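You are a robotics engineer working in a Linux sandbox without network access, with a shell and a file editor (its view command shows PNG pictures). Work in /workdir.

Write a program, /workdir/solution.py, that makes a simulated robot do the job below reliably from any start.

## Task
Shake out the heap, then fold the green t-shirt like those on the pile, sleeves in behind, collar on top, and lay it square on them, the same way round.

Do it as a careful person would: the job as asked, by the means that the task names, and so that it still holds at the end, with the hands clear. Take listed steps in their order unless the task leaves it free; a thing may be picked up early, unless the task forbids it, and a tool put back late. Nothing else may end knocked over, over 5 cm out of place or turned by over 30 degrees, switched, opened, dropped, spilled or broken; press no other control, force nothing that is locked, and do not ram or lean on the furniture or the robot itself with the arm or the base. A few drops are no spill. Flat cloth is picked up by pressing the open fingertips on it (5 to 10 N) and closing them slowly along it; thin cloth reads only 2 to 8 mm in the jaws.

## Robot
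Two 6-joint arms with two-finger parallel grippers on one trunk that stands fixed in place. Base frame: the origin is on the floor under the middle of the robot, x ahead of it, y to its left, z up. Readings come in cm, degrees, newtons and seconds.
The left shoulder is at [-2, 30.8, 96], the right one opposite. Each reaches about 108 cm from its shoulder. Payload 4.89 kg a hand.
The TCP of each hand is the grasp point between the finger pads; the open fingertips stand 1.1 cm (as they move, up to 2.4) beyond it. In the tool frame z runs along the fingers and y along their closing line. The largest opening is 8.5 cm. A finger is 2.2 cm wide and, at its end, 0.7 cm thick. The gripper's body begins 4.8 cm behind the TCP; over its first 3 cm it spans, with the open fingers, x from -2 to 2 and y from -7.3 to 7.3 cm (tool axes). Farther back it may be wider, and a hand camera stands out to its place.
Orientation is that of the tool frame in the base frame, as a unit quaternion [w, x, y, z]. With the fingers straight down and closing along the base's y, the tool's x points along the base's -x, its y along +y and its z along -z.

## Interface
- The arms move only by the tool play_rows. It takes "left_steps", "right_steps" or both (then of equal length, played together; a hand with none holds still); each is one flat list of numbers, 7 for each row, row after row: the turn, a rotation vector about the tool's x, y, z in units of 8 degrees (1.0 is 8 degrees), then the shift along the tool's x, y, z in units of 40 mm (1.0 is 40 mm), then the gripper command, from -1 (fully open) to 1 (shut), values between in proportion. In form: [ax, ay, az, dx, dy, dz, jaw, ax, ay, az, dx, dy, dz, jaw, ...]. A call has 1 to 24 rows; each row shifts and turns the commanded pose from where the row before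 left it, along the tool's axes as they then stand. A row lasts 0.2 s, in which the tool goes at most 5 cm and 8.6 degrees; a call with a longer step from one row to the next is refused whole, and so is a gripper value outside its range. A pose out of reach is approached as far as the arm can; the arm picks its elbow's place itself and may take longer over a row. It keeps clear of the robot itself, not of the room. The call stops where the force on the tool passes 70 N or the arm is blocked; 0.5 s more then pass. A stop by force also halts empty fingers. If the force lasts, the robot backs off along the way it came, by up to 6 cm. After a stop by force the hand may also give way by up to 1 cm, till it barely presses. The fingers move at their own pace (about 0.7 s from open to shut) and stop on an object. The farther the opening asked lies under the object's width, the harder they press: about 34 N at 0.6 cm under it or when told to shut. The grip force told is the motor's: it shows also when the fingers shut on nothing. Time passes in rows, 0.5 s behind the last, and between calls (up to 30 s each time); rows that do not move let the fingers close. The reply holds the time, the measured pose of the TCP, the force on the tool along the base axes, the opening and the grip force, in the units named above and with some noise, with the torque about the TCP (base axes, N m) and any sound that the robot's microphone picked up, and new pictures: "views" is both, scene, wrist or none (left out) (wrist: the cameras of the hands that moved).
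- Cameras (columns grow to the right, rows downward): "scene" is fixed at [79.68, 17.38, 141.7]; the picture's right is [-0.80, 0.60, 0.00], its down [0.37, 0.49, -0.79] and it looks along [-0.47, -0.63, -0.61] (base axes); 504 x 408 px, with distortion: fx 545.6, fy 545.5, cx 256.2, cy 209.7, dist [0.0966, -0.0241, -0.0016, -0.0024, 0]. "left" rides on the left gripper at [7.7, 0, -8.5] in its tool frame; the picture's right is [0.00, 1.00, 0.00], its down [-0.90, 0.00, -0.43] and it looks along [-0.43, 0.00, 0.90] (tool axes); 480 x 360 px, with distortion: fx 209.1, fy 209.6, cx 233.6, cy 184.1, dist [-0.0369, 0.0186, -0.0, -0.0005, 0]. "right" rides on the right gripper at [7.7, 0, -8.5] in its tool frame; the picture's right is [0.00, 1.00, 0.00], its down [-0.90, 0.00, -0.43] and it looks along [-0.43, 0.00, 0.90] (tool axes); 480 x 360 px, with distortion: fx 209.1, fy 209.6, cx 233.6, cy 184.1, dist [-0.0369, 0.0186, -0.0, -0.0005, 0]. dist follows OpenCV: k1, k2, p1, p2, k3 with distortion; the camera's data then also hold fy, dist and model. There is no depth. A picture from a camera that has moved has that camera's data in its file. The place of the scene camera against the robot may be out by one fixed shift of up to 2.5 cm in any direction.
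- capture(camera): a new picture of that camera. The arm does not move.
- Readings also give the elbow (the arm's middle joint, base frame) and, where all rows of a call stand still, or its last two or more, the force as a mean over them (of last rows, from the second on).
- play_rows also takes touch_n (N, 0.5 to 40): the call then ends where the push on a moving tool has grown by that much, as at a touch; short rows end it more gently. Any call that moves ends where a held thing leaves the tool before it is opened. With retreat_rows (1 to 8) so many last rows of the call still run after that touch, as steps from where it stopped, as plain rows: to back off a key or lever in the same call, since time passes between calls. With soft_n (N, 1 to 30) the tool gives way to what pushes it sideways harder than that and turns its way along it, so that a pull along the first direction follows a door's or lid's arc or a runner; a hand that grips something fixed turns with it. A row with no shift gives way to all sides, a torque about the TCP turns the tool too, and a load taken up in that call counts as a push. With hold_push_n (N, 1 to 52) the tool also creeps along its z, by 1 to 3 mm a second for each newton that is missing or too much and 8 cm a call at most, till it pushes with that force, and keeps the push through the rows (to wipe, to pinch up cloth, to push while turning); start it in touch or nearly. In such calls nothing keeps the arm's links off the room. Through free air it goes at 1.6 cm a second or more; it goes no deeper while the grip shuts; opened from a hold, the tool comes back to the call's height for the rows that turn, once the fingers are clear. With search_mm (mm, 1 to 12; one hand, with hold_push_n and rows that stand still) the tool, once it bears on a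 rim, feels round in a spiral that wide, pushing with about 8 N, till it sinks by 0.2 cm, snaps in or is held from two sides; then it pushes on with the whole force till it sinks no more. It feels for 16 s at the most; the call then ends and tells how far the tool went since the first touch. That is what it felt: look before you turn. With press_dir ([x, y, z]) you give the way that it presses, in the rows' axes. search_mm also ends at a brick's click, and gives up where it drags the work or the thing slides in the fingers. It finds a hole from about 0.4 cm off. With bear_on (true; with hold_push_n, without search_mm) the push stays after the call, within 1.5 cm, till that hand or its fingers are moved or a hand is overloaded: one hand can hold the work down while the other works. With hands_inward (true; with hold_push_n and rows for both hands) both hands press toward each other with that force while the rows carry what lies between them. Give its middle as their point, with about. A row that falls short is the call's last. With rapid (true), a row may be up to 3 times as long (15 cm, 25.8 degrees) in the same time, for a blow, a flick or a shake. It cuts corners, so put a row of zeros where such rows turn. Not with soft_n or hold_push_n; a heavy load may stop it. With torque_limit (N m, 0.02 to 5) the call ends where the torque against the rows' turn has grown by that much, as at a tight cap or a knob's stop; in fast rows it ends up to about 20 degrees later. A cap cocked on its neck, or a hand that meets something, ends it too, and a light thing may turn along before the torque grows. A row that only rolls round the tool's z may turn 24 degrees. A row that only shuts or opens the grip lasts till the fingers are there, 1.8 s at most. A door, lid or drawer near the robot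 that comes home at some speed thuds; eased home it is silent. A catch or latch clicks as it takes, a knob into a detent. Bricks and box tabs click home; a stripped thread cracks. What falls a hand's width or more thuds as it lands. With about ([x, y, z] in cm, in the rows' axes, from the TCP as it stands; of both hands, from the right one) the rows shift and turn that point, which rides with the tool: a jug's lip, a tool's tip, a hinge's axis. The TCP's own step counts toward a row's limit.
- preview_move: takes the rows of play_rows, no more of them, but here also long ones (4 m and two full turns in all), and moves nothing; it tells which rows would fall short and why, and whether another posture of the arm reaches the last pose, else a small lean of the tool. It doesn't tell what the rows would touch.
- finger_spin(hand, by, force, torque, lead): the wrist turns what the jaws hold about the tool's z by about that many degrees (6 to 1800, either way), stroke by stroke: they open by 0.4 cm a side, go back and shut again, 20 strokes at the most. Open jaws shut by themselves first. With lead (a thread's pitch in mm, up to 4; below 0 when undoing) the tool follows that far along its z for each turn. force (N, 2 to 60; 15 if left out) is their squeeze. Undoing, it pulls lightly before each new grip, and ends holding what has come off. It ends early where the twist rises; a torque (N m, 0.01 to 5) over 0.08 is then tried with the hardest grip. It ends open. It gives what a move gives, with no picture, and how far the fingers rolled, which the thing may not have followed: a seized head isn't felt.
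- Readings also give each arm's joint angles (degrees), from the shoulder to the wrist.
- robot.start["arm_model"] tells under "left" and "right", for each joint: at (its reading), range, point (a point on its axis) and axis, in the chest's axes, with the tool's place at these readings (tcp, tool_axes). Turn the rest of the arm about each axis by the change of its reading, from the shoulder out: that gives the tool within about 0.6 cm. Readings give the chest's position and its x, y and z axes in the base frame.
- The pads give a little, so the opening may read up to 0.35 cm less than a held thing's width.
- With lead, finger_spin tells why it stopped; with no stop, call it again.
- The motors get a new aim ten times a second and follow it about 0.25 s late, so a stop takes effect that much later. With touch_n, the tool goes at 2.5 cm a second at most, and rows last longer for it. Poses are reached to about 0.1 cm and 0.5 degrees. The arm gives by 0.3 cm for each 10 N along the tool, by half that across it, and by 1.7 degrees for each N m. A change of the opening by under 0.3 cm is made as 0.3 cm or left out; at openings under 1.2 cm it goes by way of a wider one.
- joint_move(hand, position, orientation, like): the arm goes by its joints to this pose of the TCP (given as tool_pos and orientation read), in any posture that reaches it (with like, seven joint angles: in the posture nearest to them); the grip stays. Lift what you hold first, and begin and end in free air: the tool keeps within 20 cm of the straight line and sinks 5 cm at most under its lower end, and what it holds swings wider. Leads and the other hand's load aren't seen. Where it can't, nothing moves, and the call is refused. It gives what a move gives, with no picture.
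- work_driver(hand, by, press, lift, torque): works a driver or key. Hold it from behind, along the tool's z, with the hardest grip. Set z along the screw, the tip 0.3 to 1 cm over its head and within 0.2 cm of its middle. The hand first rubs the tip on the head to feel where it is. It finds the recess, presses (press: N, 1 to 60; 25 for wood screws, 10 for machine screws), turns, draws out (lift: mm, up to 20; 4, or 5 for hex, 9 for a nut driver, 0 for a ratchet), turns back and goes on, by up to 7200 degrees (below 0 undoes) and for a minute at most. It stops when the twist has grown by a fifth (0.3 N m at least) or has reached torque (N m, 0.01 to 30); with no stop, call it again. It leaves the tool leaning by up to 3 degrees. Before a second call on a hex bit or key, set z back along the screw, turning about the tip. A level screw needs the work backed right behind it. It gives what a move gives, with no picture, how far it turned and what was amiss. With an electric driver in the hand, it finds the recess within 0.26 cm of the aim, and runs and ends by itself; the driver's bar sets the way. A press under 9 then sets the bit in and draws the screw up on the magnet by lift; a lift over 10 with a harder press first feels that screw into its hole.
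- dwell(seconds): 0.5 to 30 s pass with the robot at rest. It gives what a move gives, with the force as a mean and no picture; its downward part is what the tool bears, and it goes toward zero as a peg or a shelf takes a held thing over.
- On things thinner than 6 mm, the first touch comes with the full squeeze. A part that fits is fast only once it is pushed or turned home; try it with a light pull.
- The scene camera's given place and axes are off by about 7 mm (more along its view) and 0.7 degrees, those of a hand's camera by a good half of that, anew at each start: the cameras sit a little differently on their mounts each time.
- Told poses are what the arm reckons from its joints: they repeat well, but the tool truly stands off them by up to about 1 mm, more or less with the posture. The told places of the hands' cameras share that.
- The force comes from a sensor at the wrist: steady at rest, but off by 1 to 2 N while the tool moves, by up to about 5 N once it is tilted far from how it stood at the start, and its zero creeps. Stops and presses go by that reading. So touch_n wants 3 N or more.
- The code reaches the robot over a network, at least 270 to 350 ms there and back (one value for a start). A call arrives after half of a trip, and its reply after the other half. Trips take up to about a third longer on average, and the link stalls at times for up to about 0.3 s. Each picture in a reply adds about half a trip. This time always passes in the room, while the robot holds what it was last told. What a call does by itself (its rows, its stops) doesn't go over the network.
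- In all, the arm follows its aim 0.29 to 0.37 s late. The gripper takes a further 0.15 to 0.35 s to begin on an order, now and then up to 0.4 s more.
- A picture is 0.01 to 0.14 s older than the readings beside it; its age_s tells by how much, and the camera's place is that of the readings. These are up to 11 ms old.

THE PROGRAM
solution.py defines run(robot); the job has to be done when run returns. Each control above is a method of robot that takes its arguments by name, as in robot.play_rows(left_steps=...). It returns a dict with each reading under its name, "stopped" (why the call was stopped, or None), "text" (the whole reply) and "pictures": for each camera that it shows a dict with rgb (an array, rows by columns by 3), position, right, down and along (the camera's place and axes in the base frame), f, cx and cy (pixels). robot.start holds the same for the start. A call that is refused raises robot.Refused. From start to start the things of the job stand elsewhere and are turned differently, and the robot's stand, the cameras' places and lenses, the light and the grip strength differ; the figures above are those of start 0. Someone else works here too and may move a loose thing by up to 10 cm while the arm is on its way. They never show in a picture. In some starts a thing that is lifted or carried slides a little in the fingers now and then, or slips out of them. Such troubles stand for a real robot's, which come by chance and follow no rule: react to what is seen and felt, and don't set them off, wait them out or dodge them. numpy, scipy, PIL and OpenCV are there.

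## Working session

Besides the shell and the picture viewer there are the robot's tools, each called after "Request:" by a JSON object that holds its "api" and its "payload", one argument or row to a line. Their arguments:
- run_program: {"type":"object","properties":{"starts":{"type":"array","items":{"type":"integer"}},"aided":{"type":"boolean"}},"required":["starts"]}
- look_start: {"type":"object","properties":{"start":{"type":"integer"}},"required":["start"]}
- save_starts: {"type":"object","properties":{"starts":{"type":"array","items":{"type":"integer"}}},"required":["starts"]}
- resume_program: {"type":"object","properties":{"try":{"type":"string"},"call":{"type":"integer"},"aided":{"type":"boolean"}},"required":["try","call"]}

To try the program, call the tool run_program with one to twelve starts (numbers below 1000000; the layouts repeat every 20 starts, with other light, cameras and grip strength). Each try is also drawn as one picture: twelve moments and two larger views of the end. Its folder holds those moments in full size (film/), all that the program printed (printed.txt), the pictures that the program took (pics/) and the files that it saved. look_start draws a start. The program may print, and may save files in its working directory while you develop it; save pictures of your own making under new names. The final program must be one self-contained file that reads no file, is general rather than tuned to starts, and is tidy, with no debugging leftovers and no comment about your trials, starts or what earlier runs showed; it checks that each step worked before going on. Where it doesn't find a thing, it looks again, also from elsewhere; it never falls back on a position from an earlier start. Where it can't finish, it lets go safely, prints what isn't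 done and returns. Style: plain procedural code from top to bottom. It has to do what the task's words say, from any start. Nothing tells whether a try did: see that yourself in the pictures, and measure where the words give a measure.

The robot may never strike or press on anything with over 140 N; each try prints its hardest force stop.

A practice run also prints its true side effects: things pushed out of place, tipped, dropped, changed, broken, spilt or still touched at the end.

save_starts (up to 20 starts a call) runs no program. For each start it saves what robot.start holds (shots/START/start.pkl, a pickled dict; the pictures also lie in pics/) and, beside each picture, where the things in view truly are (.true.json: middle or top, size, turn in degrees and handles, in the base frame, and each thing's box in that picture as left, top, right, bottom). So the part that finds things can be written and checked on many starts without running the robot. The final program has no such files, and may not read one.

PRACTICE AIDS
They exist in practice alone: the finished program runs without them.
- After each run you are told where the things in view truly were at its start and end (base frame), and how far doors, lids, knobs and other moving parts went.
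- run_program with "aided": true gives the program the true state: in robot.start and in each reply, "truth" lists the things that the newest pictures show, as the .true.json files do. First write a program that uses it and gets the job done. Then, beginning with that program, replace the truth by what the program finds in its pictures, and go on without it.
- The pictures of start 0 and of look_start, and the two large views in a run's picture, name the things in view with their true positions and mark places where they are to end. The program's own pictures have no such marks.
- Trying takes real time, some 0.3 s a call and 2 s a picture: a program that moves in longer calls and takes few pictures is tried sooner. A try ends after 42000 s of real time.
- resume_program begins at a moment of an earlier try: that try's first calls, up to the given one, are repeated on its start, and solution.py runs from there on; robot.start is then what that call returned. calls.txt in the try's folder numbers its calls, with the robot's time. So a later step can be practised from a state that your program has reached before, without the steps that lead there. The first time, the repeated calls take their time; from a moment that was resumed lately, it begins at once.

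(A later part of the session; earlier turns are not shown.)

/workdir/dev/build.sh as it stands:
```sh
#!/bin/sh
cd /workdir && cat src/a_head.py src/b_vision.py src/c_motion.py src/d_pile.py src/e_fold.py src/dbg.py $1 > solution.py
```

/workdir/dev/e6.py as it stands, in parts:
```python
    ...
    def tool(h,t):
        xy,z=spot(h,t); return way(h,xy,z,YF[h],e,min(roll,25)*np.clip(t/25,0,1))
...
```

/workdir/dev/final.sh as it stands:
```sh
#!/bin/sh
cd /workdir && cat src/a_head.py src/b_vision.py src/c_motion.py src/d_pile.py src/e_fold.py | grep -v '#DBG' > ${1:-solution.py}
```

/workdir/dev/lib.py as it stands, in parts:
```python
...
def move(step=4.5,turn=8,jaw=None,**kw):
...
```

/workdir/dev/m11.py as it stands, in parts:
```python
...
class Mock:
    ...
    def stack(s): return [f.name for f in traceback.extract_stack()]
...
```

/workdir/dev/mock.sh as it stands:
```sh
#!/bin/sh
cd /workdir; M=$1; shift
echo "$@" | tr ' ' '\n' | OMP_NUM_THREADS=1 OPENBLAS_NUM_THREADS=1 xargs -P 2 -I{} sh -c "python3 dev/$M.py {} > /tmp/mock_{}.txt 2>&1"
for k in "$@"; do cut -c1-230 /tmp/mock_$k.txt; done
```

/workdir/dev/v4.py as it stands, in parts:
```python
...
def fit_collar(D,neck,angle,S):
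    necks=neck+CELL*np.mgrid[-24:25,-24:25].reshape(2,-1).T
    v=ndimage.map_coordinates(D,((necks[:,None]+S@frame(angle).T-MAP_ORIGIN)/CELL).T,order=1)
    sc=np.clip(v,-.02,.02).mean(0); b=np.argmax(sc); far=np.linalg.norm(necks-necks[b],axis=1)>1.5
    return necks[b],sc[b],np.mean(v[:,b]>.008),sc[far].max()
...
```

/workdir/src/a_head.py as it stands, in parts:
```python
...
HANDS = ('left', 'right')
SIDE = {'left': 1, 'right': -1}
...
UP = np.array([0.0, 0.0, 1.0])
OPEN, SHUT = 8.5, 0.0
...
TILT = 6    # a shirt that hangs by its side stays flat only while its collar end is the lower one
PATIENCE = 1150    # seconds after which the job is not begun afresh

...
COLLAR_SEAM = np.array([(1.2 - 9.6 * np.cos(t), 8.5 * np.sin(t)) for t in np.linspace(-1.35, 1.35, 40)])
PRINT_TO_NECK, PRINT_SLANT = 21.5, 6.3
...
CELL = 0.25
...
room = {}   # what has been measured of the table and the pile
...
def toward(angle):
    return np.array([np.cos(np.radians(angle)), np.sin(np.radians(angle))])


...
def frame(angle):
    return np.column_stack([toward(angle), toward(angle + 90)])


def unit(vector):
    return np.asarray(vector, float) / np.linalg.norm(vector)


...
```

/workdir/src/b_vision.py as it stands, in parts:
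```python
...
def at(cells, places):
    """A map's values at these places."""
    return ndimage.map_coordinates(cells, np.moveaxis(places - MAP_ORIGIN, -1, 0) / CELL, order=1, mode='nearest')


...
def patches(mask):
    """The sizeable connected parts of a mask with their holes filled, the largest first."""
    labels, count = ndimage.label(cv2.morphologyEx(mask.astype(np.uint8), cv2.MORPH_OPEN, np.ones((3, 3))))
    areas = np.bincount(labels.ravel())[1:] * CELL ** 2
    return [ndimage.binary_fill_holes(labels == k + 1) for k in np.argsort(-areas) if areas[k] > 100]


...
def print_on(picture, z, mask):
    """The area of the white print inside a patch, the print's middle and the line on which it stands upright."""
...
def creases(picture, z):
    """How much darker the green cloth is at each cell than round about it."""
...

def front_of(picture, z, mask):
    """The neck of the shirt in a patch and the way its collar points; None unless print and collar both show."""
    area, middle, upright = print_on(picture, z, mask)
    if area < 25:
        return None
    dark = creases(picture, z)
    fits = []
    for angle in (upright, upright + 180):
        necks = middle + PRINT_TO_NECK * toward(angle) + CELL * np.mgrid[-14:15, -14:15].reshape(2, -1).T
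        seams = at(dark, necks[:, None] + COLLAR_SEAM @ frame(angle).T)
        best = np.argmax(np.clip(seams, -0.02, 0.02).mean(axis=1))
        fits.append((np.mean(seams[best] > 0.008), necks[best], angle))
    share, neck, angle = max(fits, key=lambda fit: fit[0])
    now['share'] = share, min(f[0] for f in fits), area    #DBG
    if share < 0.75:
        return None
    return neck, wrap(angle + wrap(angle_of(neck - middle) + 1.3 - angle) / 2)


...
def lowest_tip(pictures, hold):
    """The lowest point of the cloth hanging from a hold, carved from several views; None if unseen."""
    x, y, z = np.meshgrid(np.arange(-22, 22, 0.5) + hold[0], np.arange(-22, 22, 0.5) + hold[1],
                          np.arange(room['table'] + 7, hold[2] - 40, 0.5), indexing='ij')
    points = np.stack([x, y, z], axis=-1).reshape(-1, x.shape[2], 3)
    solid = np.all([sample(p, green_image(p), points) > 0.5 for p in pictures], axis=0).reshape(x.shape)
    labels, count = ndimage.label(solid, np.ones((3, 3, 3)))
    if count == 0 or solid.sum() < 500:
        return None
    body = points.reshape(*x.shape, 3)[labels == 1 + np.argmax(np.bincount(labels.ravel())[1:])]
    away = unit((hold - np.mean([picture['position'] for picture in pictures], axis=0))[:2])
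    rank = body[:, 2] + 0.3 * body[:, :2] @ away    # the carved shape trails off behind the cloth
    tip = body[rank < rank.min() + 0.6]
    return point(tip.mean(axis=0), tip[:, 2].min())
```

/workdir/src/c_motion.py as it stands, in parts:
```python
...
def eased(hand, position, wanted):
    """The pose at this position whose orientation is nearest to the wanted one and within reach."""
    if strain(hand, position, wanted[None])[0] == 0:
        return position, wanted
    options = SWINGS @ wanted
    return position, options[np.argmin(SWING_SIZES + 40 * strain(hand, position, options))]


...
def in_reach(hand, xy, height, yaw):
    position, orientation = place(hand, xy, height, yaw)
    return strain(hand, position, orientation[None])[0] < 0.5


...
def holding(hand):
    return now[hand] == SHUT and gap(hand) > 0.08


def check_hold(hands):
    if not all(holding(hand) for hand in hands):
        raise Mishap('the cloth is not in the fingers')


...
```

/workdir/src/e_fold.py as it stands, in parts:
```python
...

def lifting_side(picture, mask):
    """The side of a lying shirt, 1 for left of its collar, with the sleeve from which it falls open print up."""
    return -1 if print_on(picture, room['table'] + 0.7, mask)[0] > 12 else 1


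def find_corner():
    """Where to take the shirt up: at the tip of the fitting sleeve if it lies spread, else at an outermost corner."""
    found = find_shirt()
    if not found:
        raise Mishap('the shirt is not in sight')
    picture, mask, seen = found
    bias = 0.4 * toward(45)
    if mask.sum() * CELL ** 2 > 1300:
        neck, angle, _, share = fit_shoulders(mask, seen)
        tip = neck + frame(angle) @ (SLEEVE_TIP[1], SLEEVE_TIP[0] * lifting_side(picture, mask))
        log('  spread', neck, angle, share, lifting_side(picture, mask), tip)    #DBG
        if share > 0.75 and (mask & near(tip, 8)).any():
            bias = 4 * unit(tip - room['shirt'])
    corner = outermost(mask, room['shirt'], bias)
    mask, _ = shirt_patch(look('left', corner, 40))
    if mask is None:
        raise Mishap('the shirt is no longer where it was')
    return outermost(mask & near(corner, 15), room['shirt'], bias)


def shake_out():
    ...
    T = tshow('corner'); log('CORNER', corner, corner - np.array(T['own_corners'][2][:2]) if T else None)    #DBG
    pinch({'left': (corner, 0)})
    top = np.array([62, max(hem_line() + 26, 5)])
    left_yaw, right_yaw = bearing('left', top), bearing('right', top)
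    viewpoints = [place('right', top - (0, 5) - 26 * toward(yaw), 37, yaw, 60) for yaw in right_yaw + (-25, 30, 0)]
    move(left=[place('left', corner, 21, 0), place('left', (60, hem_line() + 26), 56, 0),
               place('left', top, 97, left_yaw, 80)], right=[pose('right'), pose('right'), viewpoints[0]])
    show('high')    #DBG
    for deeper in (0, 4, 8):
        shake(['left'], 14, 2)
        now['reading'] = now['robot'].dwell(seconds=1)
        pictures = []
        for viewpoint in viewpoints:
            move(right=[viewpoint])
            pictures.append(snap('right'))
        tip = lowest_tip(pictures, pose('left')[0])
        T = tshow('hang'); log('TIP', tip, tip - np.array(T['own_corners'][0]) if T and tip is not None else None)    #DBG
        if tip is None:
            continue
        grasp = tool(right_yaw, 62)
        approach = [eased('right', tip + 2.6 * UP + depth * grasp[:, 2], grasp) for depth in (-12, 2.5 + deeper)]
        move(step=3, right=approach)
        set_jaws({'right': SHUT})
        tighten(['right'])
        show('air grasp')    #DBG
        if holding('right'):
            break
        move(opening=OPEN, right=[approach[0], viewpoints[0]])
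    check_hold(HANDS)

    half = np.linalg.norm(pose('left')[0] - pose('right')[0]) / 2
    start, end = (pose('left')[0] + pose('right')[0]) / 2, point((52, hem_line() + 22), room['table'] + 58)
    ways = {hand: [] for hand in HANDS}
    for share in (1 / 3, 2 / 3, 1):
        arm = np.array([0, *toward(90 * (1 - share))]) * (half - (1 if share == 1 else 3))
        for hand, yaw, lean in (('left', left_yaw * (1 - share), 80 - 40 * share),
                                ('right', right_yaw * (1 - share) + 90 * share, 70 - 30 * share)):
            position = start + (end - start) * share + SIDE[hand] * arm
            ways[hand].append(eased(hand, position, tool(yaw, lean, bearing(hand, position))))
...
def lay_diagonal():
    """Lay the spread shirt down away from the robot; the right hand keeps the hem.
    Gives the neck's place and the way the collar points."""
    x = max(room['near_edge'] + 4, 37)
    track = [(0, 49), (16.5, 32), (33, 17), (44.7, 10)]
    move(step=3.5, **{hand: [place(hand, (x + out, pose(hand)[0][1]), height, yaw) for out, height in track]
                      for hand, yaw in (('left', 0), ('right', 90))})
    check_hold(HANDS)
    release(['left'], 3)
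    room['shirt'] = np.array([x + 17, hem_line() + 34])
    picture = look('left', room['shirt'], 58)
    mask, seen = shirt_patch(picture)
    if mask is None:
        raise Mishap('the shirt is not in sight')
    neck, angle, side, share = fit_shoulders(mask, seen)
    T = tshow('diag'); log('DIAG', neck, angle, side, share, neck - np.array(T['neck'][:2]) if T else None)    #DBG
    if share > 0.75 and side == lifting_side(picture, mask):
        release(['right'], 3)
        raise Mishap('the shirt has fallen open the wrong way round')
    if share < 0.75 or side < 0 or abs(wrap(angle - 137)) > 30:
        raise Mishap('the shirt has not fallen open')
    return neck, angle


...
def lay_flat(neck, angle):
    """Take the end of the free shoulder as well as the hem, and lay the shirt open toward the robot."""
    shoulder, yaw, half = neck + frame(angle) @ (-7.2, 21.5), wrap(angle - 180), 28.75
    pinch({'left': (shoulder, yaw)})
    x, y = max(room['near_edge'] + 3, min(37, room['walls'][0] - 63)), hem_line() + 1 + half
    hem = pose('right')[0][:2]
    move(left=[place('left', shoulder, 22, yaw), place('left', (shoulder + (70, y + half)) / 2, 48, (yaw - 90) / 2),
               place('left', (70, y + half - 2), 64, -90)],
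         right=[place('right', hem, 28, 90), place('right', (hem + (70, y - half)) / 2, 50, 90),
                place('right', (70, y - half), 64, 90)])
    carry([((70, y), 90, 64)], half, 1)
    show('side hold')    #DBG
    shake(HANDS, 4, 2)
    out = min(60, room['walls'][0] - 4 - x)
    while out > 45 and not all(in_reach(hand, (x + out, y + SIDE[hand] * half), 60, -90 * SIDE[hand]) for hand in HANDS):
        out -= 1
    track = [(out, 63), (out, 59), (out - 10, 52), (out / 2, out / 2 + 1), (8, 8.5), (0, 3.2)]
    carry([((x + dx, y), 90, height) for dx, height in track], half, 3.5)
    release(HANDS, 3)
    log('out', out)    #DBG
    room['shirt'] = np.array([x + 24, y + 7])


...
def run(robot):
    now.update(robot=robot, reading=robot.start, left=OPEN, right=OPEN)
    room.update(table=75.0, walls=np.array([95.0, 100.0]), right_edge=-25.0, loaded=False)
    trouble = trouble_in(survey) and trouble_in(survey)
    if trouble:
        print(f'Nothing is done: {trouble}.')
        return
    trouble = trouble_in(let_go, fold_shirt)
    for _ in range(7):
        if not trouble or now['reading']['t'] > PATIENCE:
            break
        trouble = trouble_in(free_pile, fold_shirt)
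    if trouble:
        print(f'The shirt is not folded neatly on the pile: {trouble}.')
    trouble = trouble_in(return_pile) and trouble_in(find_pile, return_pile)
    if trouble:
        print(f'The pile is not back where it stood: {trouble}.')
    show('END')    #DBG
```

```bash
cd /workdir && cat dev/v15.py dev/v16.py dev/v17.py dev/e14.py; ls runs/025* | head -40; ls runs/025_start704/pics | head; du -sh runs
```

```text
import sys,glob,pickle; sys.path.insert(0,'/workdir/dev')
from geo import *; from v13 import hangs
exec(open('/workdir/src/a_head.py').read()+open('/workdir/src/b_vision.py').read())
room['table']=74; out=[]
for d in sorted(glob.glob('runs/02[35]_*')):
    for k,t in enumerate(hangs(d)):
        if len(t['files'])<3 or t['own'] is None: continue
        pictures=[loadpic(f) for f in t['files']]; hold=t['hold']
        x, y, z = np.meshgrid(np.arange(-22, 22, 0.5) + hold[0], np.arange(-22, 22, 0.5) + hold[1], np.arange(room['table'] + 7, hold[2] - 40, 0.5), indexing='ij')
        points = np.stack([x, y, z], axis=-1).reshape(-1, x.shape[2], 3)
        solid = np.all([sample(p, green_image(p), points) > 0.5 for p in pictures], axis=0).reshape(x.shape)
        labels,count=ndimage.label(solid, np.ones((3, 3, 3))); eye=np.mean([p['position'] for p in pictures],0)
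        tall=labels[solid&(z>eye[2])]
        body=points.reshape(*x.shape,3)[labels==np.argmax(np.bincount(tall))] if len(tall)>200 else None
        out.append(dict(t,name=d[10:]+f':{k}',body=None if body is None else body.astype(np.float32),eye=eye,eyes=np.array([p['position'] for p in pictures])))
pickle.dump(out,open('/tmp/hulls.pkl','wb')); print(len(out))
import pickle,numpy as np
np.set_printoptions(precision=1,suppress=True,linewidth=200,sign=' ')
H=pickle.load(open('/tmp/hulls.pkl','rb')); G={}
for t in H:
    o=t['own']; low=o[o[:,2].argmin()]; top=o[:,2].argmax()
    kind='mid' if low[2]>108 else 'H' if top<2 and o[top,2]>160 else 'S' if o[top,2]>165 else 'neck'
    if t['body'] is None: G.setdefault(kind,[]).append((t['name'],None,None,t['g'])); continue
    b=t['body']; eye=t['eye']; away=(t['hold']-eye)[:2]; away/=np.linalg.norm(away); F=np.array([[*away,0],[-away[1],away[0],0],[0,0,1]])
    slope=(b[:,2]-eye[2])/((b[:,:2]-eye[:2])@away); tip=b[slope<slope.min()+.015]; new=tip.mean(0)
    G.setdefault(kind,[]).append((t['name'],F@(t['tip']-low),F@(new-low),t['g']))
for k,v in G.items():
    ok=[x for x in v if x[1] is not None]; print(k,len(v),len(ok))
    for i,nm in ((1,'old'),(2,'new')): A=np.array([x[i] for x in ok]); print('  ',nm,'mean',A.mean(0),'sd',A.std(0),'p90',np.percentile(abs(A),90,axis=0))
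    if k!='S':
        for x in v: print('     ',*x)
    else:
        for x in ok:
            if max(abs(x[1]).max(),abs(x[2]).max())>2: print('     ',*x)
import sys,glob,os,json; sys.path.insert(0,'/workdir/dev')
from geo import *
exec(open('/workdir/src/a_head.py').read()+open('/workdir/src/b_vision.py').read())
for d in sys.argv[1:]:
    out=[]
    for f in sorted(glob.glob(d+'/pics/*left.json')):
        p=json.load(open(f))
        if abs(p['position'][2]-74-58)>.9: continue
        pic=loadpic(f[:-5]+'.png'); P=patches((green_map(pic,74.8)>.5))
        if not P: continue
        c=np.array(p['position'][:2]); m=min(P,key=lambda m:np.linalg.norm(MAP[m].mean(0)-c))
        neck,ang,side,share=fit_shoulders(m,np.isfinite(green_map(pic,74.8)))
        if share<.8: continue
        dark=creases(pic,74.7); necks=neck+CELL*np.mgrid[-6:7,-6:7].reshape(2,-1).T
        seams=at(dark,necks[:,None]+COLLAR_SEAM@frame(ang).T); best=np.argmax(np.clip(seams,-.02,.02).mean(1))
        out.append(f"{os.path.basename(f)[:3]}: a{ang:.0f} s{side} p{print_on(pic,74.7,m)[0]:.0f} seam {np.mean(seams[best]>.008):.2f}")
    print(d[5:],' | '.join(out),flush=True)

# recovery tests: one forced failure in each layout
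CASES={(56.2,52.7):'inspect',(50.5,28.8):('side hold','left'),(49.7,80):'inspect',(67.8,44.6):('over','left'),(47.1,56):('over','right'),
       (65.3,61.5):'inspect',(50.4,46.6):('side hold','right'),(58.7,66.9):('cross hang','right'),(54.4,64.9):('high','left'),
       (49.9,24.9):('over','left','right'),(45.7,70.2):'find_fold_line',(62.9,55.9):('cross hang','left')}
class Enough(BaseException): pass
def case():
    if 'home' not in room: return ''
    if 'case' not in now: now['case']=CASES[min(CASES,key=lambda k:np.linalg.norm(room['home'][:2]-k))]; log('CASE',now['case'])
    return now['case']
_show,_inspect,_ffl,_run,_play=show,inspect,find_fold_line,run,play
def show(tag=''):
    _show(tag); c=case()
    if c and c[0]==tag:
        now['case']=''; set_jaws({h:4 for h in c[1:]}); now['reading']=now['robot'].dwell(seconds=.5); set_jaws({h:SHUT for h in c[1:]})
        now['reading']=dict(now['reading'],**{h+'_finger_gap':0 for h in c[1:] if gap(h)>.55})
        raise Mishap('forced slip')
def inspect():
    _inspect()
    if case()=='inspect': now['case']=''; raise Mishap('forced')
def find_fold_line():
    r=_ffl()
    if case()=='find_fold_line': now['case']=''; raise Mishap('forced')
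    return r
def play(*a,**k):
    if now['reading']['t']>PATIENCE+150: raise Enough
    _play(*a,**k)
PATIENCE=900
def run(robot):
    try: _run(robot)
    except Enough: log('CUT')
runs/025_start704:
calls.txt
film.png
log.txt
printed.txt
solution.py

runs/025_start720:
calls.txt
film.png
log.txt
printed.txt
solution.py

runs/025_start743:
calls.txt
film.png
log.txt
printed.txt
solution.py

runs/025_start773:
calls.txt
film.png
log.txt
printed.txt
solution.py

runs/025_start789:
calls.txt
film.png
log.txt
printed.txt
solution.py

runs/025_start816:
calls.txt
film.png
log.txt
printed.txt
197M	runsls: cannot access 'runs/025_start704/pics': No such file or directory
```

```bash
cd /workdir && cp -r src old/src_025b && python3 - <<'E'
import re
def sub(f,a,b):
    s=open(f).read(); assert s.count(a)==1,(f,a,s.count(a)); open(f,'w').write(s.replace(a,b))
V='src/b_vision.py'; F='src/e_fold.py'; H='src/a_head.py'
s=open(V).read(); i=s.index("    labels, count = ndimage.label(solid, np.ones((3, 3, 3)))")
s=s[:i]+'''    labels, _ = ndimage.label(solid, np.ones((3, 3, 3)))
    eye = np.mean([picture['position'] for picture in pictures], axis=0)
    aloft = labels[solid & (z > eye[2])]    # what shows above the camera cannot be the pile
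    if len(aloft) < 200:
        return None
    body = points.reshape(*x.shape, 3)[labels == np.argmax(np.bincount(aloft))]
    slope = (body[:, 2] - eye[2]) / np.maximum((body - eye)[:, :2] @ unit((hold - eye)[:2]), 1)
    return body[slope < slope.min() + 0.015].mean(axis=0)
'''
open(V,'w').write(s)
sub(V,"    labels, count = ndimage.label(cv2.morph","    labels, _ = ndimage.label(cv2.morph")
sub(V,'''def front_of(picture, z, mask):''','''def fit_collar(dark, neck, angle, leeway):
    """The share of the collar's front seam that shows among the creases, and the neck's place that fits it best."""
    steps = np.arange(-leeway, leeway + CELL, CELL)
    necks = neck + np.stack(np.meshgrid(steps, steps, indexing='ij'), axis=-1).reshape(-1, 2)
    seams = at(dark, necks[:, None] + COLLAR_SEAM @ frame(angle).T)
    best = np.argmax(np.clip(seams, -0.02, 0.02).mean(axis=1))
    return np.mean(seams[best] > 0.008), necks[best]


def front_of(picture, z, mask):''')
sub(V,'''    fits = []
    for angle in (upright, upright + 180):
        necks = middle + PRINT_TO_NECK * toward(angle) + CELL * np.mgrid[-14:15, -14:15].reshape(2, -1).T
        seams = at(dark, necks[:, None] + COLLAR_SEAM @ frame(angle).T)
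        best = np.argmax(np.clip(seams, -0.02, 0.02).mean(axis=1))
        fits.append((np.mean(seams[best] > 0.008), necks[best], angle))
''','''    fits = [(*fit_collar(dark, middle + PRINT_TO_NECK * toward(angle), angle, 3.5), angle)
            for angle in (upright, upright + 180)]
''')
sub(F,'''def lifting_side(picture, mask):
    """The side of a lying shirt, 1 for left of its collar, with the sleeve from which it falls open print up."""
    return -1 if print_on(picture, room['table'] + 0.7, mask)[0] > 12 else 1
''','''def lifting_side(picture, mask, neck, angle):
    """The side of a lying shirt, 1 for left of its collar, with the sleeve from which it falls open print up."""
    z = room['table'] + 0.7
    face_up = print_on(picture, z, mask)[0] > 12 or fit_collar(creases(picture, z), neck, angle, 1.5)[0] > 0.75
    return -1 if face_up else 1
''')
sub(F,"    bias = 0.4 * toward(45)\n","    bias = 0.4 * toward(room['end'])\n")
sub(F,"SLEEVE_TIP[0] * lifting_side(picture, mask))","SLEEVE_TIP[0] * lifting_side(picture, mask, neck, angle))")
sub(F,"share, lifting_side(picture, mask), tip)","share, lifting_side(picture, mask, neck, angle), tip)")
sub(F,"side == lifting_side(picture, mask):","side == lifting_side(picture, mask, neck, angle):")
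sub(F,"    for deeper in (0, 4, 8):\n","    for lean, above, beyond in ((62, 2, 2.7), (85, 3, 4), (85, 4, 8)):\n")
sub(F,'''        grasp = tool(right_yaw, 62)
        approach = [eased('right', tip + 2.6 * UP + depth * grasp[:, 2], grasp) for depth in (-12, 2.5 + deeper)]
''','''        grasp = tool(right_yaw, lean)
        approach = [eased('right', tip + above * UP + depth * grasp[:, 2], grasp) for depth in (-12, beyond)]
''')
sub(F,'''        move(opening=OPEN, right=[approach[0], viewpoints[0]])
    check_hold(HANDS)
''','''        move(opening=OPEN, right=[approach[0], viewpoints[0]])
    room['end'] = 45 if holding('right') else 225    # which end of a heap to favour next time
    check_hold(HANDS)
''')
sub(F,"right_edge=-25.0, loaded=False)","right_edge=-25.0, loaded=False, end=45)")
sub(F,'''    while out > 45 and not all(in_reach(hand, (x + out, y + SIDE[hand] * half), 60, -90 * SIDE[hand]) for hand in HANDS):
''','''    while out > 45 and not all(in_reach(hand, (x + out, y + sign * half), 60, -90 * sign)
                               for hand, sign in SIDE.items()):
''')
sub(F,"for _ in range(7):","for _ in range(10):")
sub(H,"PATIENCE = 1150","PATIENCE = 1400")
E
dev/build.sh && dev/final.sh /tmp/clean.py && awk 'length>120' /tmp/clean.py; python3 -m pyflakes /tmp/clean.py 2>&1 | head; wc -l /tmp/clean.py; nproc; cat dev/m11.py
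```

```text
python3.13: No module named pyflakes
1058 /tmp/clean.py
2
import sys,pickle,numpy as np,json,os,importlib.util,traceback,cv2,time
from scipy.spatial.transform import Rotation as Rot
sys.path.insert(0,'/workdir/dev')
from kin import stretch,BASE
L={}; exec(open('/workdir/dev/lib.py').read()+open('/workdir/dev/lib2.py').read()+open('/workdir/dev/lib3.py').read(),L)
LAYS={0:(50.5,28.8,12,-50,23,56.3,-37.7),1:(63.9,58.4,15,-20,33.5,77.7,-8.1),2:(62.9,55.9,-13,-20.5,37.5,74.8,-9.2),3:(49.7,80,13,1,23.5,56.8,19.2),4:(56.2,52.7,-4,-25,33,71,-4),5:(49.9,24.9,-7,-50.5,23,55.5,-36.8),6:(58.7,66.9,-10,-15,28,61,3),7:(51.3,64.1,-1,-15.5,23,61.6,6.7),8:(55.5,65.9,-6,-9.5,33,71.4,9.3),9:(47.1,56,11,-25.5,18,51.3,-4.8),10:(54.4,64.9,-18,-10,25,63,11),11:(45.7,70.2,-8,-5,18.5,60.8,13.3),12:(59.1,38.8,17,-35,27.5,62.9,-19.6),13:(67.8,44.6,14,-35.5,38.5,78.5,-20.5),14:(46.9,49.2,-1,-25,18,59.5,-4.2),15:(57.9,67.2,20,-15.5,28.5,63.3,7.2),16:(65.3,61.5,-19,-15.5,38.5,71,-1),17:(60.3,98.1,-10,20,35,76.6,36.8),18:(50.4,46.6,10,-29.5,23,64.5,-12.3),19:(44.2,64.1,5,-14.5,18.5,58.2,-.6)}
def fr(a): a=np.radians(a); return np.array([[np.cos(a),-np.sin(a)],[np.sin(a),np.cos(a)]])
HALF=[(0,0),(4,.5),(7.6,2.2),(9,.8),(21,-4.5),(37,-15.3),(29.7,-28),(24.7,-26),(24,-65.5)]
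def sym(h): h=np.array(h,float)[:,::-1]; return np.vstack([h,h[::-1]*(1,-1)])
SHIRT=sym(HALF); FOLD=lambda L,W=28:sym([(0,0),(7.6,2.2),(9,.8),(W/2,-1.5),(W/2,2.2-L)])
PRINT=[np.array([(-15,-7),(-15,7),(-21,7),(-19,-7)],float),np.array([(-23,-9),(-23,9),(-25,9),(-25,-9)],float)]
class Refused(Exception): pass
class Mock:
    Refused=Refused
    def __init__(s,k,m):
        s.start=pickle.load(open(f'/workdir/shots/{k}/start.pkl','rb')); s.r=dict(s.start); s.t=0; s.n=0; s.k=k; s.m=m; s.P={}; s.J={h:-1 for h in BASE}
        for h in BASE:
            w,x,y,z=s.r[h+'_orientation']; s.P[h]=[np.array(s.r[h+'_tool_pos']),Rot.from_quat([x,y,z,w]).as_matrix()]
        s.j6={h:0 for h in BASE}; v=LAYS[k]; s.pile=[np.array(v[:2]),v[2]]; s.yr,s.xn=v[3:5]; s.onpile=False
        s.shirt=(np.array([(12*np.cos(a)*(1+.2*(i==1)),12*np.sin(a)*(1+.2*(i==1))) for i,a in enumerate(np.arange(8)*np.pi/4)]),np.array(v[5:7]),0,False)
        s.heap=s.shirt[0]; s.fail=[]
        p=s.start['pictures']['left']; u,v=np.meshgrid(np.arange(480),np.arange(360)); s.ray=np.dstack([(u-p['cx'])/p['f'],(v-p['cy'])/p['fy'],1+0*u])
    def stack(s): return [f.name for f in traceback.extract_stack()]
    def reply(s,stopped=None):
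        r=dict(s.r); s.n+=1; s.t+=.9; r['t']=round(s.t,1); r['stopped']=stopped
        for h in BASE:
            r[h+'_tool_pos']=np.round(s.P[h][0],2).tolist(); x,y,z,w=Rot.from_matrix(s.P[h][1]).as_quat(); r[h+'_orientation']=[w,x,y,z]
            r[h+'_finger_gap']=max(.6,(1-s.J[h])*4.25); r[h+'_grasp_force']=30 if s.J[h]==1 else 0
        return r
    def play_rows(s,left_steps=None,right_steps=None,rapid=False,**kw):
        warn={}; st={h:np.reshape(v,(-1,7)) for h,v in (('left',left_steps),('right',right_steps)) if v is not None}
        n={len(v) for v in st.values()}; assert len(n)==1; n=n.pop(); assert 1<=n<=24; names=s.stack(); stop=None; was=dict(s.J)
        for i in range(n):
            for h,rows in st.items():
                row=rows[i]; m=3 if rapid else 1
                assert np.linalg.norm(row[3:6])*4<=5*m and np.linalg.norm(row[:3])*8<=8.6*m and abs(row[6])<=1,row
                p,R=s.P[h]; p=p+R@row[3:6]*4; R=R@Rot.from_rotvec(row[:3]*8,degrees=True).as_matrix(); s.P[h]=[p,R]; s.J[h]=row[6]
                if 'touch_n' in kw:
                    lo=75.1+(1-row[6])*2.1*abs(R[2,1])+(4.8 if np.linalg.norm(p[:2]-s.pile[0])<10 else 0)
                    if p[2]<lo: p[2]=lo; stop='touch'
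                d,sn=stretch(h,p,R); W=p-24.2*R[:,2]-BASE[h]; r=np.hypot(*W[:2])
                if d>81.3: warn[h+' far']=max(warn.get(h+' far',(0,)),(round(d,1),np.round(p).tolist()))
                if d<18 or r<17: warn[h+' near']=(round(d,1),round(r),np.round(p))
                if sn<.35: warn[h+' sing']=(round(sn,2),np.round(p))
                th=np.arctan2(W[1],W[0])-(-1 if h=='left' else 1)*np.arcsin(min(1,13.3/r)); nn=np.array([-np.sin(th),np.cos(th),0]); u=np.cross(R[:,2],nn)
                j=np.degrees(np.arctan2(-u@R[:,1],-u@R[:,0]))
                if abs(j)>170 or abs(j-s.j6[h])>180: warn[h+' j6']=(round(j),np.round(p))
                s.j6[h]=j
            for h in st:
                K=L['links'](h,*s.P[h])[0]; w=(np.array([s.xn+80,s.yr+153])-(K[...,:2].max(1)+L['RAD'][:,None])).min(1)
                if w.min()<2: warn['wall']=min(warn.get('wall',(99,)),(round(w.min(),1),h,L['NAMES'][w.argmin()]))
            G=L['gaps'](L['links']('left',*s.P['left'])[0],L['links']('right',*s.P['right'])[0]); c=G.min()
            if c<4:
                a,b=np.unravel_index(G.argmin(),G.shape); warn['clear']=min(warn.get('clear',(99,)),(round(c,1),L['NAMES'][a],L['NAMES'][b]))
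            if stop: break
        s.t+=.2*n
        if s.fail and s.fail[0][0] in names and 'let_go' not in names:
            s.fail[0][1]=int(s.fail[0][1])-1
            if s.fail[0][1]==0: stop='injected in '+s.fail.pop(0)[0]; print('  ',stop)
        if warn: print('  start',s.k,[(f.name,f.lineno) for f in traceback.extract_stack() if 'solution' in f.filename and f.name not in ('play','move','run','carry','trouble_in','fold_shirt')][-2:],str(warn).replace("np.float64","").replace("array",""))
        if 'release' in names and any(was[h]==1 and s.J[h]<1 for h in st):
            l,r=s.P['left'][0][:2],s.P['right'][0][:2]
            if 'let_go' in names:
                h=list(st)[0]; s.shirt=(s.heap,s.P[h][0][:2]-9,0,False); s.onpile=False
            elif 'lay_diagonal' in names: s.shirt=(np.vstack([SHIRT[:8],[(-65.5,24)],SHIRT[12:]]),l+(-31.5,-14),137,True)
            elif 'lay_flat' in names: s.shirt=(np.vstack([SHIRT[:5],[(-26,23),(-65.5,23)],SHIRT[9:]]),l+(22,7.2),90,True)
            elif 'fold_across' in names:
                a=np.degrees(np.arctan2(*(l-r)[::-1]))+90; s.shirt=(sym(HALF[:8]+[(24,-34)]),(l+r)/2+fr(a)@(33.5,0),a,True)
            elif 'fold_sides' in names:
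                a=np.degrees(np.arctan2(*(l-r)[::-1]))-180; s.shirt=(FOLD(35.5),s.pile[0]+fr(s.pile[1])@(15.5,0),s.pile[1],True); s.onpile=True
        return s.reply(stop)
    def dwell(s,seconds): s.t+=seconds; return s.reply()
    def capture(s,camera):
        s.t+=.6
        if camera=='scene': return {'pictures':s.start['pictures']}
        p,R=s.P[camera]; pic=dict(s.start['pictures']['left']); pic['dist']=[0]*5
        A=np.array([[0,1,0],[-.9026,0,-.4305],[-.4305,0,.9026]])@R.T; o=p+R@(7.7,0,-8.5); pic.update(position=o,right=A[0],down=A[1],along=A[2])
        d=s.ray@A; im=np.full((360,480,3),(80,72,68),np.uint8)
        def poly(P,z,col):
            c=(np.c_[P,np.full(len(P),z)]-o)@A.T
            if (c[:,2]>1).all(): cv2.fillPoly(im,[np.round((c[:,:2]/c[:,2:]*(pic['f'],pic['fy'])+(pic['cx'],pic['cy']))*16).astype(np.int32)],col,cv2.LINE_AA,4)
        q=o+d*((74-o[2])/np.minimum(d[...,2:],-1e-3)); im[(q[...,0]>s.xn)&(q[...,0]<s.xn+80)&(q[...,1]>s.yr)&(q[...,1]<s.yr+153)]=(170,174,172)
        c,a=s.pile; poly(np.array([(1,1),(1,-1),(-1,-1),(-1,1)])*(19,15.5)@fr(a).T+c,74.9,(160,110,60))
        for P,c,a,pr,z in ((FOLD(35,27.7),c+fr(a)@(15.3,0),a,True,78),(*s.shirt,80.5 if s.onpile else 75)):
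            poly(P@fr(a).T+c,z,(75,150,122))
            for Q in PRINT*pr: poly(Q@fr(a).T+c,z+.2,(230,230,225))
        pic['rgb']=im; return {'pictures':{camera:pic}}
def load():
    sp=importlib.util.spec_from_file_location('sol','/workdir/solution.py'); m=importlib.util.module_from_spec(sp); sp.loader.exec_module(m); return m
def go(k):
    m=load(); r=Mock(k,m); ns=m.next_stop; rng=np.random.default_rng(k)
    def next_stop(here,goal):
        stop=ns(here,goal)
        if stop is None: return None
        d=stop-here+rng.normal(size=3)*(.6,.6,1.5); c=r.pile[0]+d[:2]
        if r.onpile: r.shirt=(r.shirt[0],c+fr(d[2])@(r.shirt[1]-r.pile[0]),r.shirt[2]+d[2],True)
        r.pile=[c,r.pile[1]+d[2]]; return stop
    def front_of(picture,z,mask):
        c=m.MAP[mask].mean(0)
        if np.linalg.norm(c-r.pile[0])<8: return r.pile[0]+fr(r.pile[1])@(17.4,0),m.wrap(r.pile[1])
        return (r.shirt[1],m.wrap(r.shirt[2])) if r.shirt[3] else None
    m.front_of=front_of; m.creases=lambda p,z:0*m.MAP[...,0]
    r.fail=[f.split(':') for f in os.environ.get('FAIL','').split()]
    m.PATIENCE=3000; m.next_stop=next_stop; m.lowest_tip=lambda pics,hold:hold+(-.5,-9,-76.5)
    m.run(r); print(k,'t',round(r.t),r.n,[l.strip()[:90] for l in open('log.txt') if 'MISHAP' in l or l.startswith('home')],sum('PUSH' in l for l in open('log.txt')))
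if __name__=='__main__':
    D='/tmp/m'+sys.argv[1]; os.makedirs(D,exist_ok=True); os.chdir(D)
    for k in map(int,sys.argv[1:]): open('log.txt','w'); go(k)
```

```bash
cd /workdir && time dev/mock.sh m11 0 1 2 3 4 5 6 7 8 9 10 11 12 13 14 15 16 17 18 19 2>&1 | tail -80
```

```text
  start 17 [('outcome', 1007), ('lay_flat', 853)] {'right far': ((81.6), [83.0, 23.0, 137.0])}
  start 17 [('fold_across', 882), ('pinch', 453)] {'left j6': (175, ([82., 56., 89.])), 'clear': ((2.7), 'upper', 'hand')}
  start 17 [('outcome', 1007), ('fold_across', 887)] {'clear': ((-1.8), 'elbow', 'w2')}
  start 17 [('outcome', 1007), ('fold_across', 890)] {'left j6': (-173, ([ 71.,  63., 115.]))}
  start 17 [('outcome', 1007), ('fold_across', 895)] {'right far': ((90.3), [79.0, 49.0, 80.0])}
  start 17 [('outcome', 1007), ('fold_across', 895)] {'right far': ((94.5), [79.0, 53.0, 77.0])}
  start 17 [('release', 468), ('set_jaws', 430)] {'right far': ((94.5), [79.0, 53.0, 77.0])}
  start 17 [('fold_across', 896), ('release', 469)] {'right far': ((93.6), [79.0, 52.0, 78.0])}
  start 17 [('fold_across', 898), ('park', 514)] {'right far': ((83.1), [73.0, 44.0, 84.0])}
  start 17 [('outcome', 1007), ('lay_flat', 853)] {'right far': ((81.6), [83.0, 23.0, 137.0])}
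  start 17 [('fold_across', 882), ('pinch', 453)] {'left j6': (175, ([82., 56., 89.])), 'clear': ((2.7), 'upper', 'hand')}
  start 17 [('outcome', 1007), ('fold_across', 887)] {'clear': ((-1.8), 'elbow', 'w2')}
  start 17 [('outcome', 1007), ('fold_across', 890)] {'left j6': (-173, ([ 71.,  63., 115.]))}
  start 17 [('outcome', 1007), ('fold_across', 895)] {'right far': ((90.3), [79.0, 49.0, 80.0])}
  start 17 [('outcome', 1007), ('fold_across', 895)] {'right far': ((94.5), [79.0, 53.0, 77.0])}
  start 17 [('release', 468), ('set_jaws', 430)] {'right far': ((94.5), [79.0, 53.0, 77.0])}
  start 17 [('fold_across', 896), ('release', 469)] {'right far': ((93.6), [79.0, 52.0, 78.0])}
  start 17 [('fold_across', 898), ('park', 514)] {'right far': ((83.1), [73.0, 44.0, 84.0])}
  start 17 [('outcome', 1007), ('lay_flat', 853)] {'right far': ((81.6), [83.0, 23.0, 137.0])}
  start 17 [('fold_across', 882), ('pinch', 453)] {'left j6': (175, ([82., 56., 89.])), 'clear': ((2.7), 'upper', 'hand')}
  start 17 [('outcome', 1007), ('fold_across', 887)] {'clear': ((-1.8), 'elbow', 'w2')}
  start 17 [('outcome', 1007), ('fold_across', 890)] {'left j6': (-173, ([ 71.,  63., 115.]))}
  start 17 [('outcome', 1007), ('fold_across', 895)] {'right far': ((90.3), [79.0, 49.0, 80.0])}
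  start 17 [('outcome', 1007), ('fold_across', 895)] {'right far': ((94.5), [79.0, 53.0, 77.0])}
  start 17 [('release', 468), ('set_jaws', 430)] {'right far': ((94.5), [79.0, 53.0, 77.0])}
  start 17 [('fold_across', 896), ('release', 469)] {'right far': ((93.6), [79.0, 52.0, 78.0])}
  start 17 [('fold_across', 898), ('park', 514)] {'right far': ((83.1), [73.0, 44.0, 84.0])}
  start 17 [('outcome', 1007), ('lay_flat', 853)] {'right far': ((81.6), [83.0, 23.0, 137.0])}
  start 17 [('fold_across', 882), ('pinch', 453)] {'left j6': (175, ([82., 56., 89.])), 'clear': ((2.7), 'upper', 'hand')}
  start 17 [('outcome', 1007), ('fold_across', 887)] {'clear': ((-1.8), 'elbow', 'w2')}
  start 17 [('outcome', 1007), ('fold_across', 890)] {'left j6': (-173, ([ 71.,  63., 115.]))}
  start 17 [('outcome', 1007), ('fold_across', 895)] {'right far': ((90.3), [79.0, 49.0, 80.0])}
  start 17 [('outcome', 1007), ('fold_across', 895)] {'right far': ((94.5), [79.0, 53.0, 77.0])}
  start 17 [('release', 468), ('set_jaws', 430)] {'right far': ((94.5), [79.0, 53.0, 77.0])}
  start 17 [('fold_across', 896), ('release', 469)] {'right far': ((93.6), [79.0, 52.0, 78.0])}
  start 17 [('fold_across', 898), ('park', 514)] {'right far': ((83.1), [73.0, 44.0, 84.0])}
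  start 17 [('outcome', 1007), ('lay_flat', 853)] {'right far': ((81.6), [83.0, 23.0, 137.0])}
  start 17 [('fold_across', 882), ('pinch', 453)] {'left j6': (175, ([82., 56., 89.])), 'clear': ((2.7), 'upper', 'hand')}
  start 17 [('outcome', 1007), ('fold_across', 887)] {'clear': ((-1.8), 'elbow', 'w2')}
  start 17 [('outcome', 1007), ('fold_across', 890)] {'left j6': (-173, ([ 71.,  63., 115.]))}
  start 17 [('outcome', 1007), ('fold_across', 895)] {'right far': ((90.3), [79.0, 49.0, 80.0])}
  start 17 [('outcome', 1007), ('fold_across', 895)] {'right far': ((94.5), [79.0, 53.0, 77.0])}
  start 17 [('release', 468), ('set_jaws', 430)] {'right far': ((94.5), [79.0, 53.0, 77.0])}
  start 17 [('fold_across', 896), ('release', 469)] {'right far': ((93.6), [79.0, 52.0, 78.0])}
  start 17 [('fold_across', 898), ('park', 514)] {'right far': ((83.1), [73.0, 44.0, 84.0])}
  start 17 [('outcome', 1007), ('lay_flat', 853)] {'right far': ((81.6), [83.0, 23.0, 137.0])}
  start 17 [('fold_across', 882), ('pinch', 453)] {'left j6': (175, ([82., 56., 89.])), 'clear': ((2.7), 'upper', 'hand')}
  start 17 [('outcome', 1007), ('fold_across', 887)] {'clear': ((-1.8), 'elbow', 'w2')}
  start 17 [('outcome', 1007), ('fold_across', 890)] {'left j6': (-173, ([ 71.,  63., 115.]))}
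  start 17 [('outcome', 1007), ('fold_across', 895)] {'right far': ((90.3), [79.0, 49.0, 80.0])}
  start 17 [('outcome', 1007), ('fold_across', 895)] {'right far': ((94.5), [79.0, 53.0, 77.0])}
  start 17 [('release', 468), ('set_jaws', 430)] {'right far': ((94.5), [79.0, 53.0, 77.0])}
  start 17 [('fold_across', 896), ('release', 469)] {'right far': ((93.6), [79.0, 52.0, 78.0])}
  start 17 [('fold_across', 898), ('park', 514)] {'right far': ((83.1), [73.0, 44.0, 84.0])}
  start 17 [('outcome', 1007), ('lay_flat', 853)] {'right far': ((81.6), [83.0, 23.0, 137.0])}
  start 17 [('fold_across', 882), ('pinch', 453)] {'left j6': (175, ([82., 56., 89.])), 'clear': ((2.7), 'upper', 'hand')}
  start 17 [('outcome', 1007), ('fold_across', 887)] {'clear': ((-1.8), 'elbow', 'w2')}
  start 17 [('outcome', 1007), ('fold_across', 890)] {'left j6': (-173, ([ 71.,  63., 115.]))}
  start 17 [('outcome', 1007), ('fold_across', 895)] {'right far': ((90.3), [79.0, 49.0, 80.0])}
  start 17 [('outcome', 1007), ('fold_across', 895)] {'right far': ((94.5), [79.0, 53.0, 77.0])}
  start 17 [('release', 468), ('set_jaws', 430)] {'right far': ((94.5), [79.0, 53.0, 77.0])}
  start 17 [('fold_across', 896), ('release', 469)] {'right far': ((93.6), [79.0, 52.0, 78.0])}
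  start 17 [('fold_across', 898), ('park', 514)] {'right far': ((83.1), [73.0, 44.0, 84.0])}
  start 17 [('outcome', 1007), ('lay_flat', 853)] {'right far': ((81.6), [83.0, 23.0, 137.0])}
  start 17 [('fold_across', 882), ('pinch', 453)] {'left j6': (175, ([82., 56., 89.])), 'clear': ((2.7), 'upper', 'hand')}
  start 17 [('outcome', 1007), ('fold_across', 887)] {'clear': ((-1.8), 'elbow', 'w2')}
  start 17 [('outcome', 1007), ('fold_across', 890)] {'left j6': (-173, ([ 71.,  63., 115.]))}
  start 17 [('outcome', 1007), ('fold_across', 895)] {'right far': ((90.3), [79.0, 49.0, 80.0])}
  start 17 [('outcome', 1007), ('fold_across', 895)] {'right far': ((94.5), [79.0, 53.0, 77.0])}
  start 17 [('release', 468), ('set_jaws', 430)] {'right far': ((94.5), [79.0, 53.0, 77.0])}
  start 17 [('fold_across', 896), ('release', 469)] {'right far': ((93.6), [79.0, 52.0, 78.0])}
  start 17 [('fold_across', 898), ('park', 514)] {'right far': ((83.1), [73.0, 44.0, 84.0])}
The shirt is not folded neatly on the pile: the pile could not be brought within reach.
The pile is not back where it stood: the pile is not back in its place.
17 t 1751 543 ['MISHAP fold_shirt: the pile could not be brought within reach t 234.8 | l [51.49, 99.93, 1', 'MISHAP fold_shirt: the pile could not be brought within reach t 384.9 | l [51.54, 99.94, 1', 'MISHAP fold_shirt: the pil
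  start 18 [('outcome', 1007), ('fold_across', 890)] {'clear': ((3.8), 'camera', 'upper')}
18 t 340 101 [] 6
  start 19 [('outcome', 1007), ('lay_flat', 853)] {'wall': ((1.7), 'right', 'fingers')}
  start 19 [('fold_across', 882), ('pinch', 453)] {'clear': ((3.7), 'upper', 'hand')}
19 t 341 102 [] 6
real	0m34.643s
user	0m55.439s
sys	0m2.295s
```

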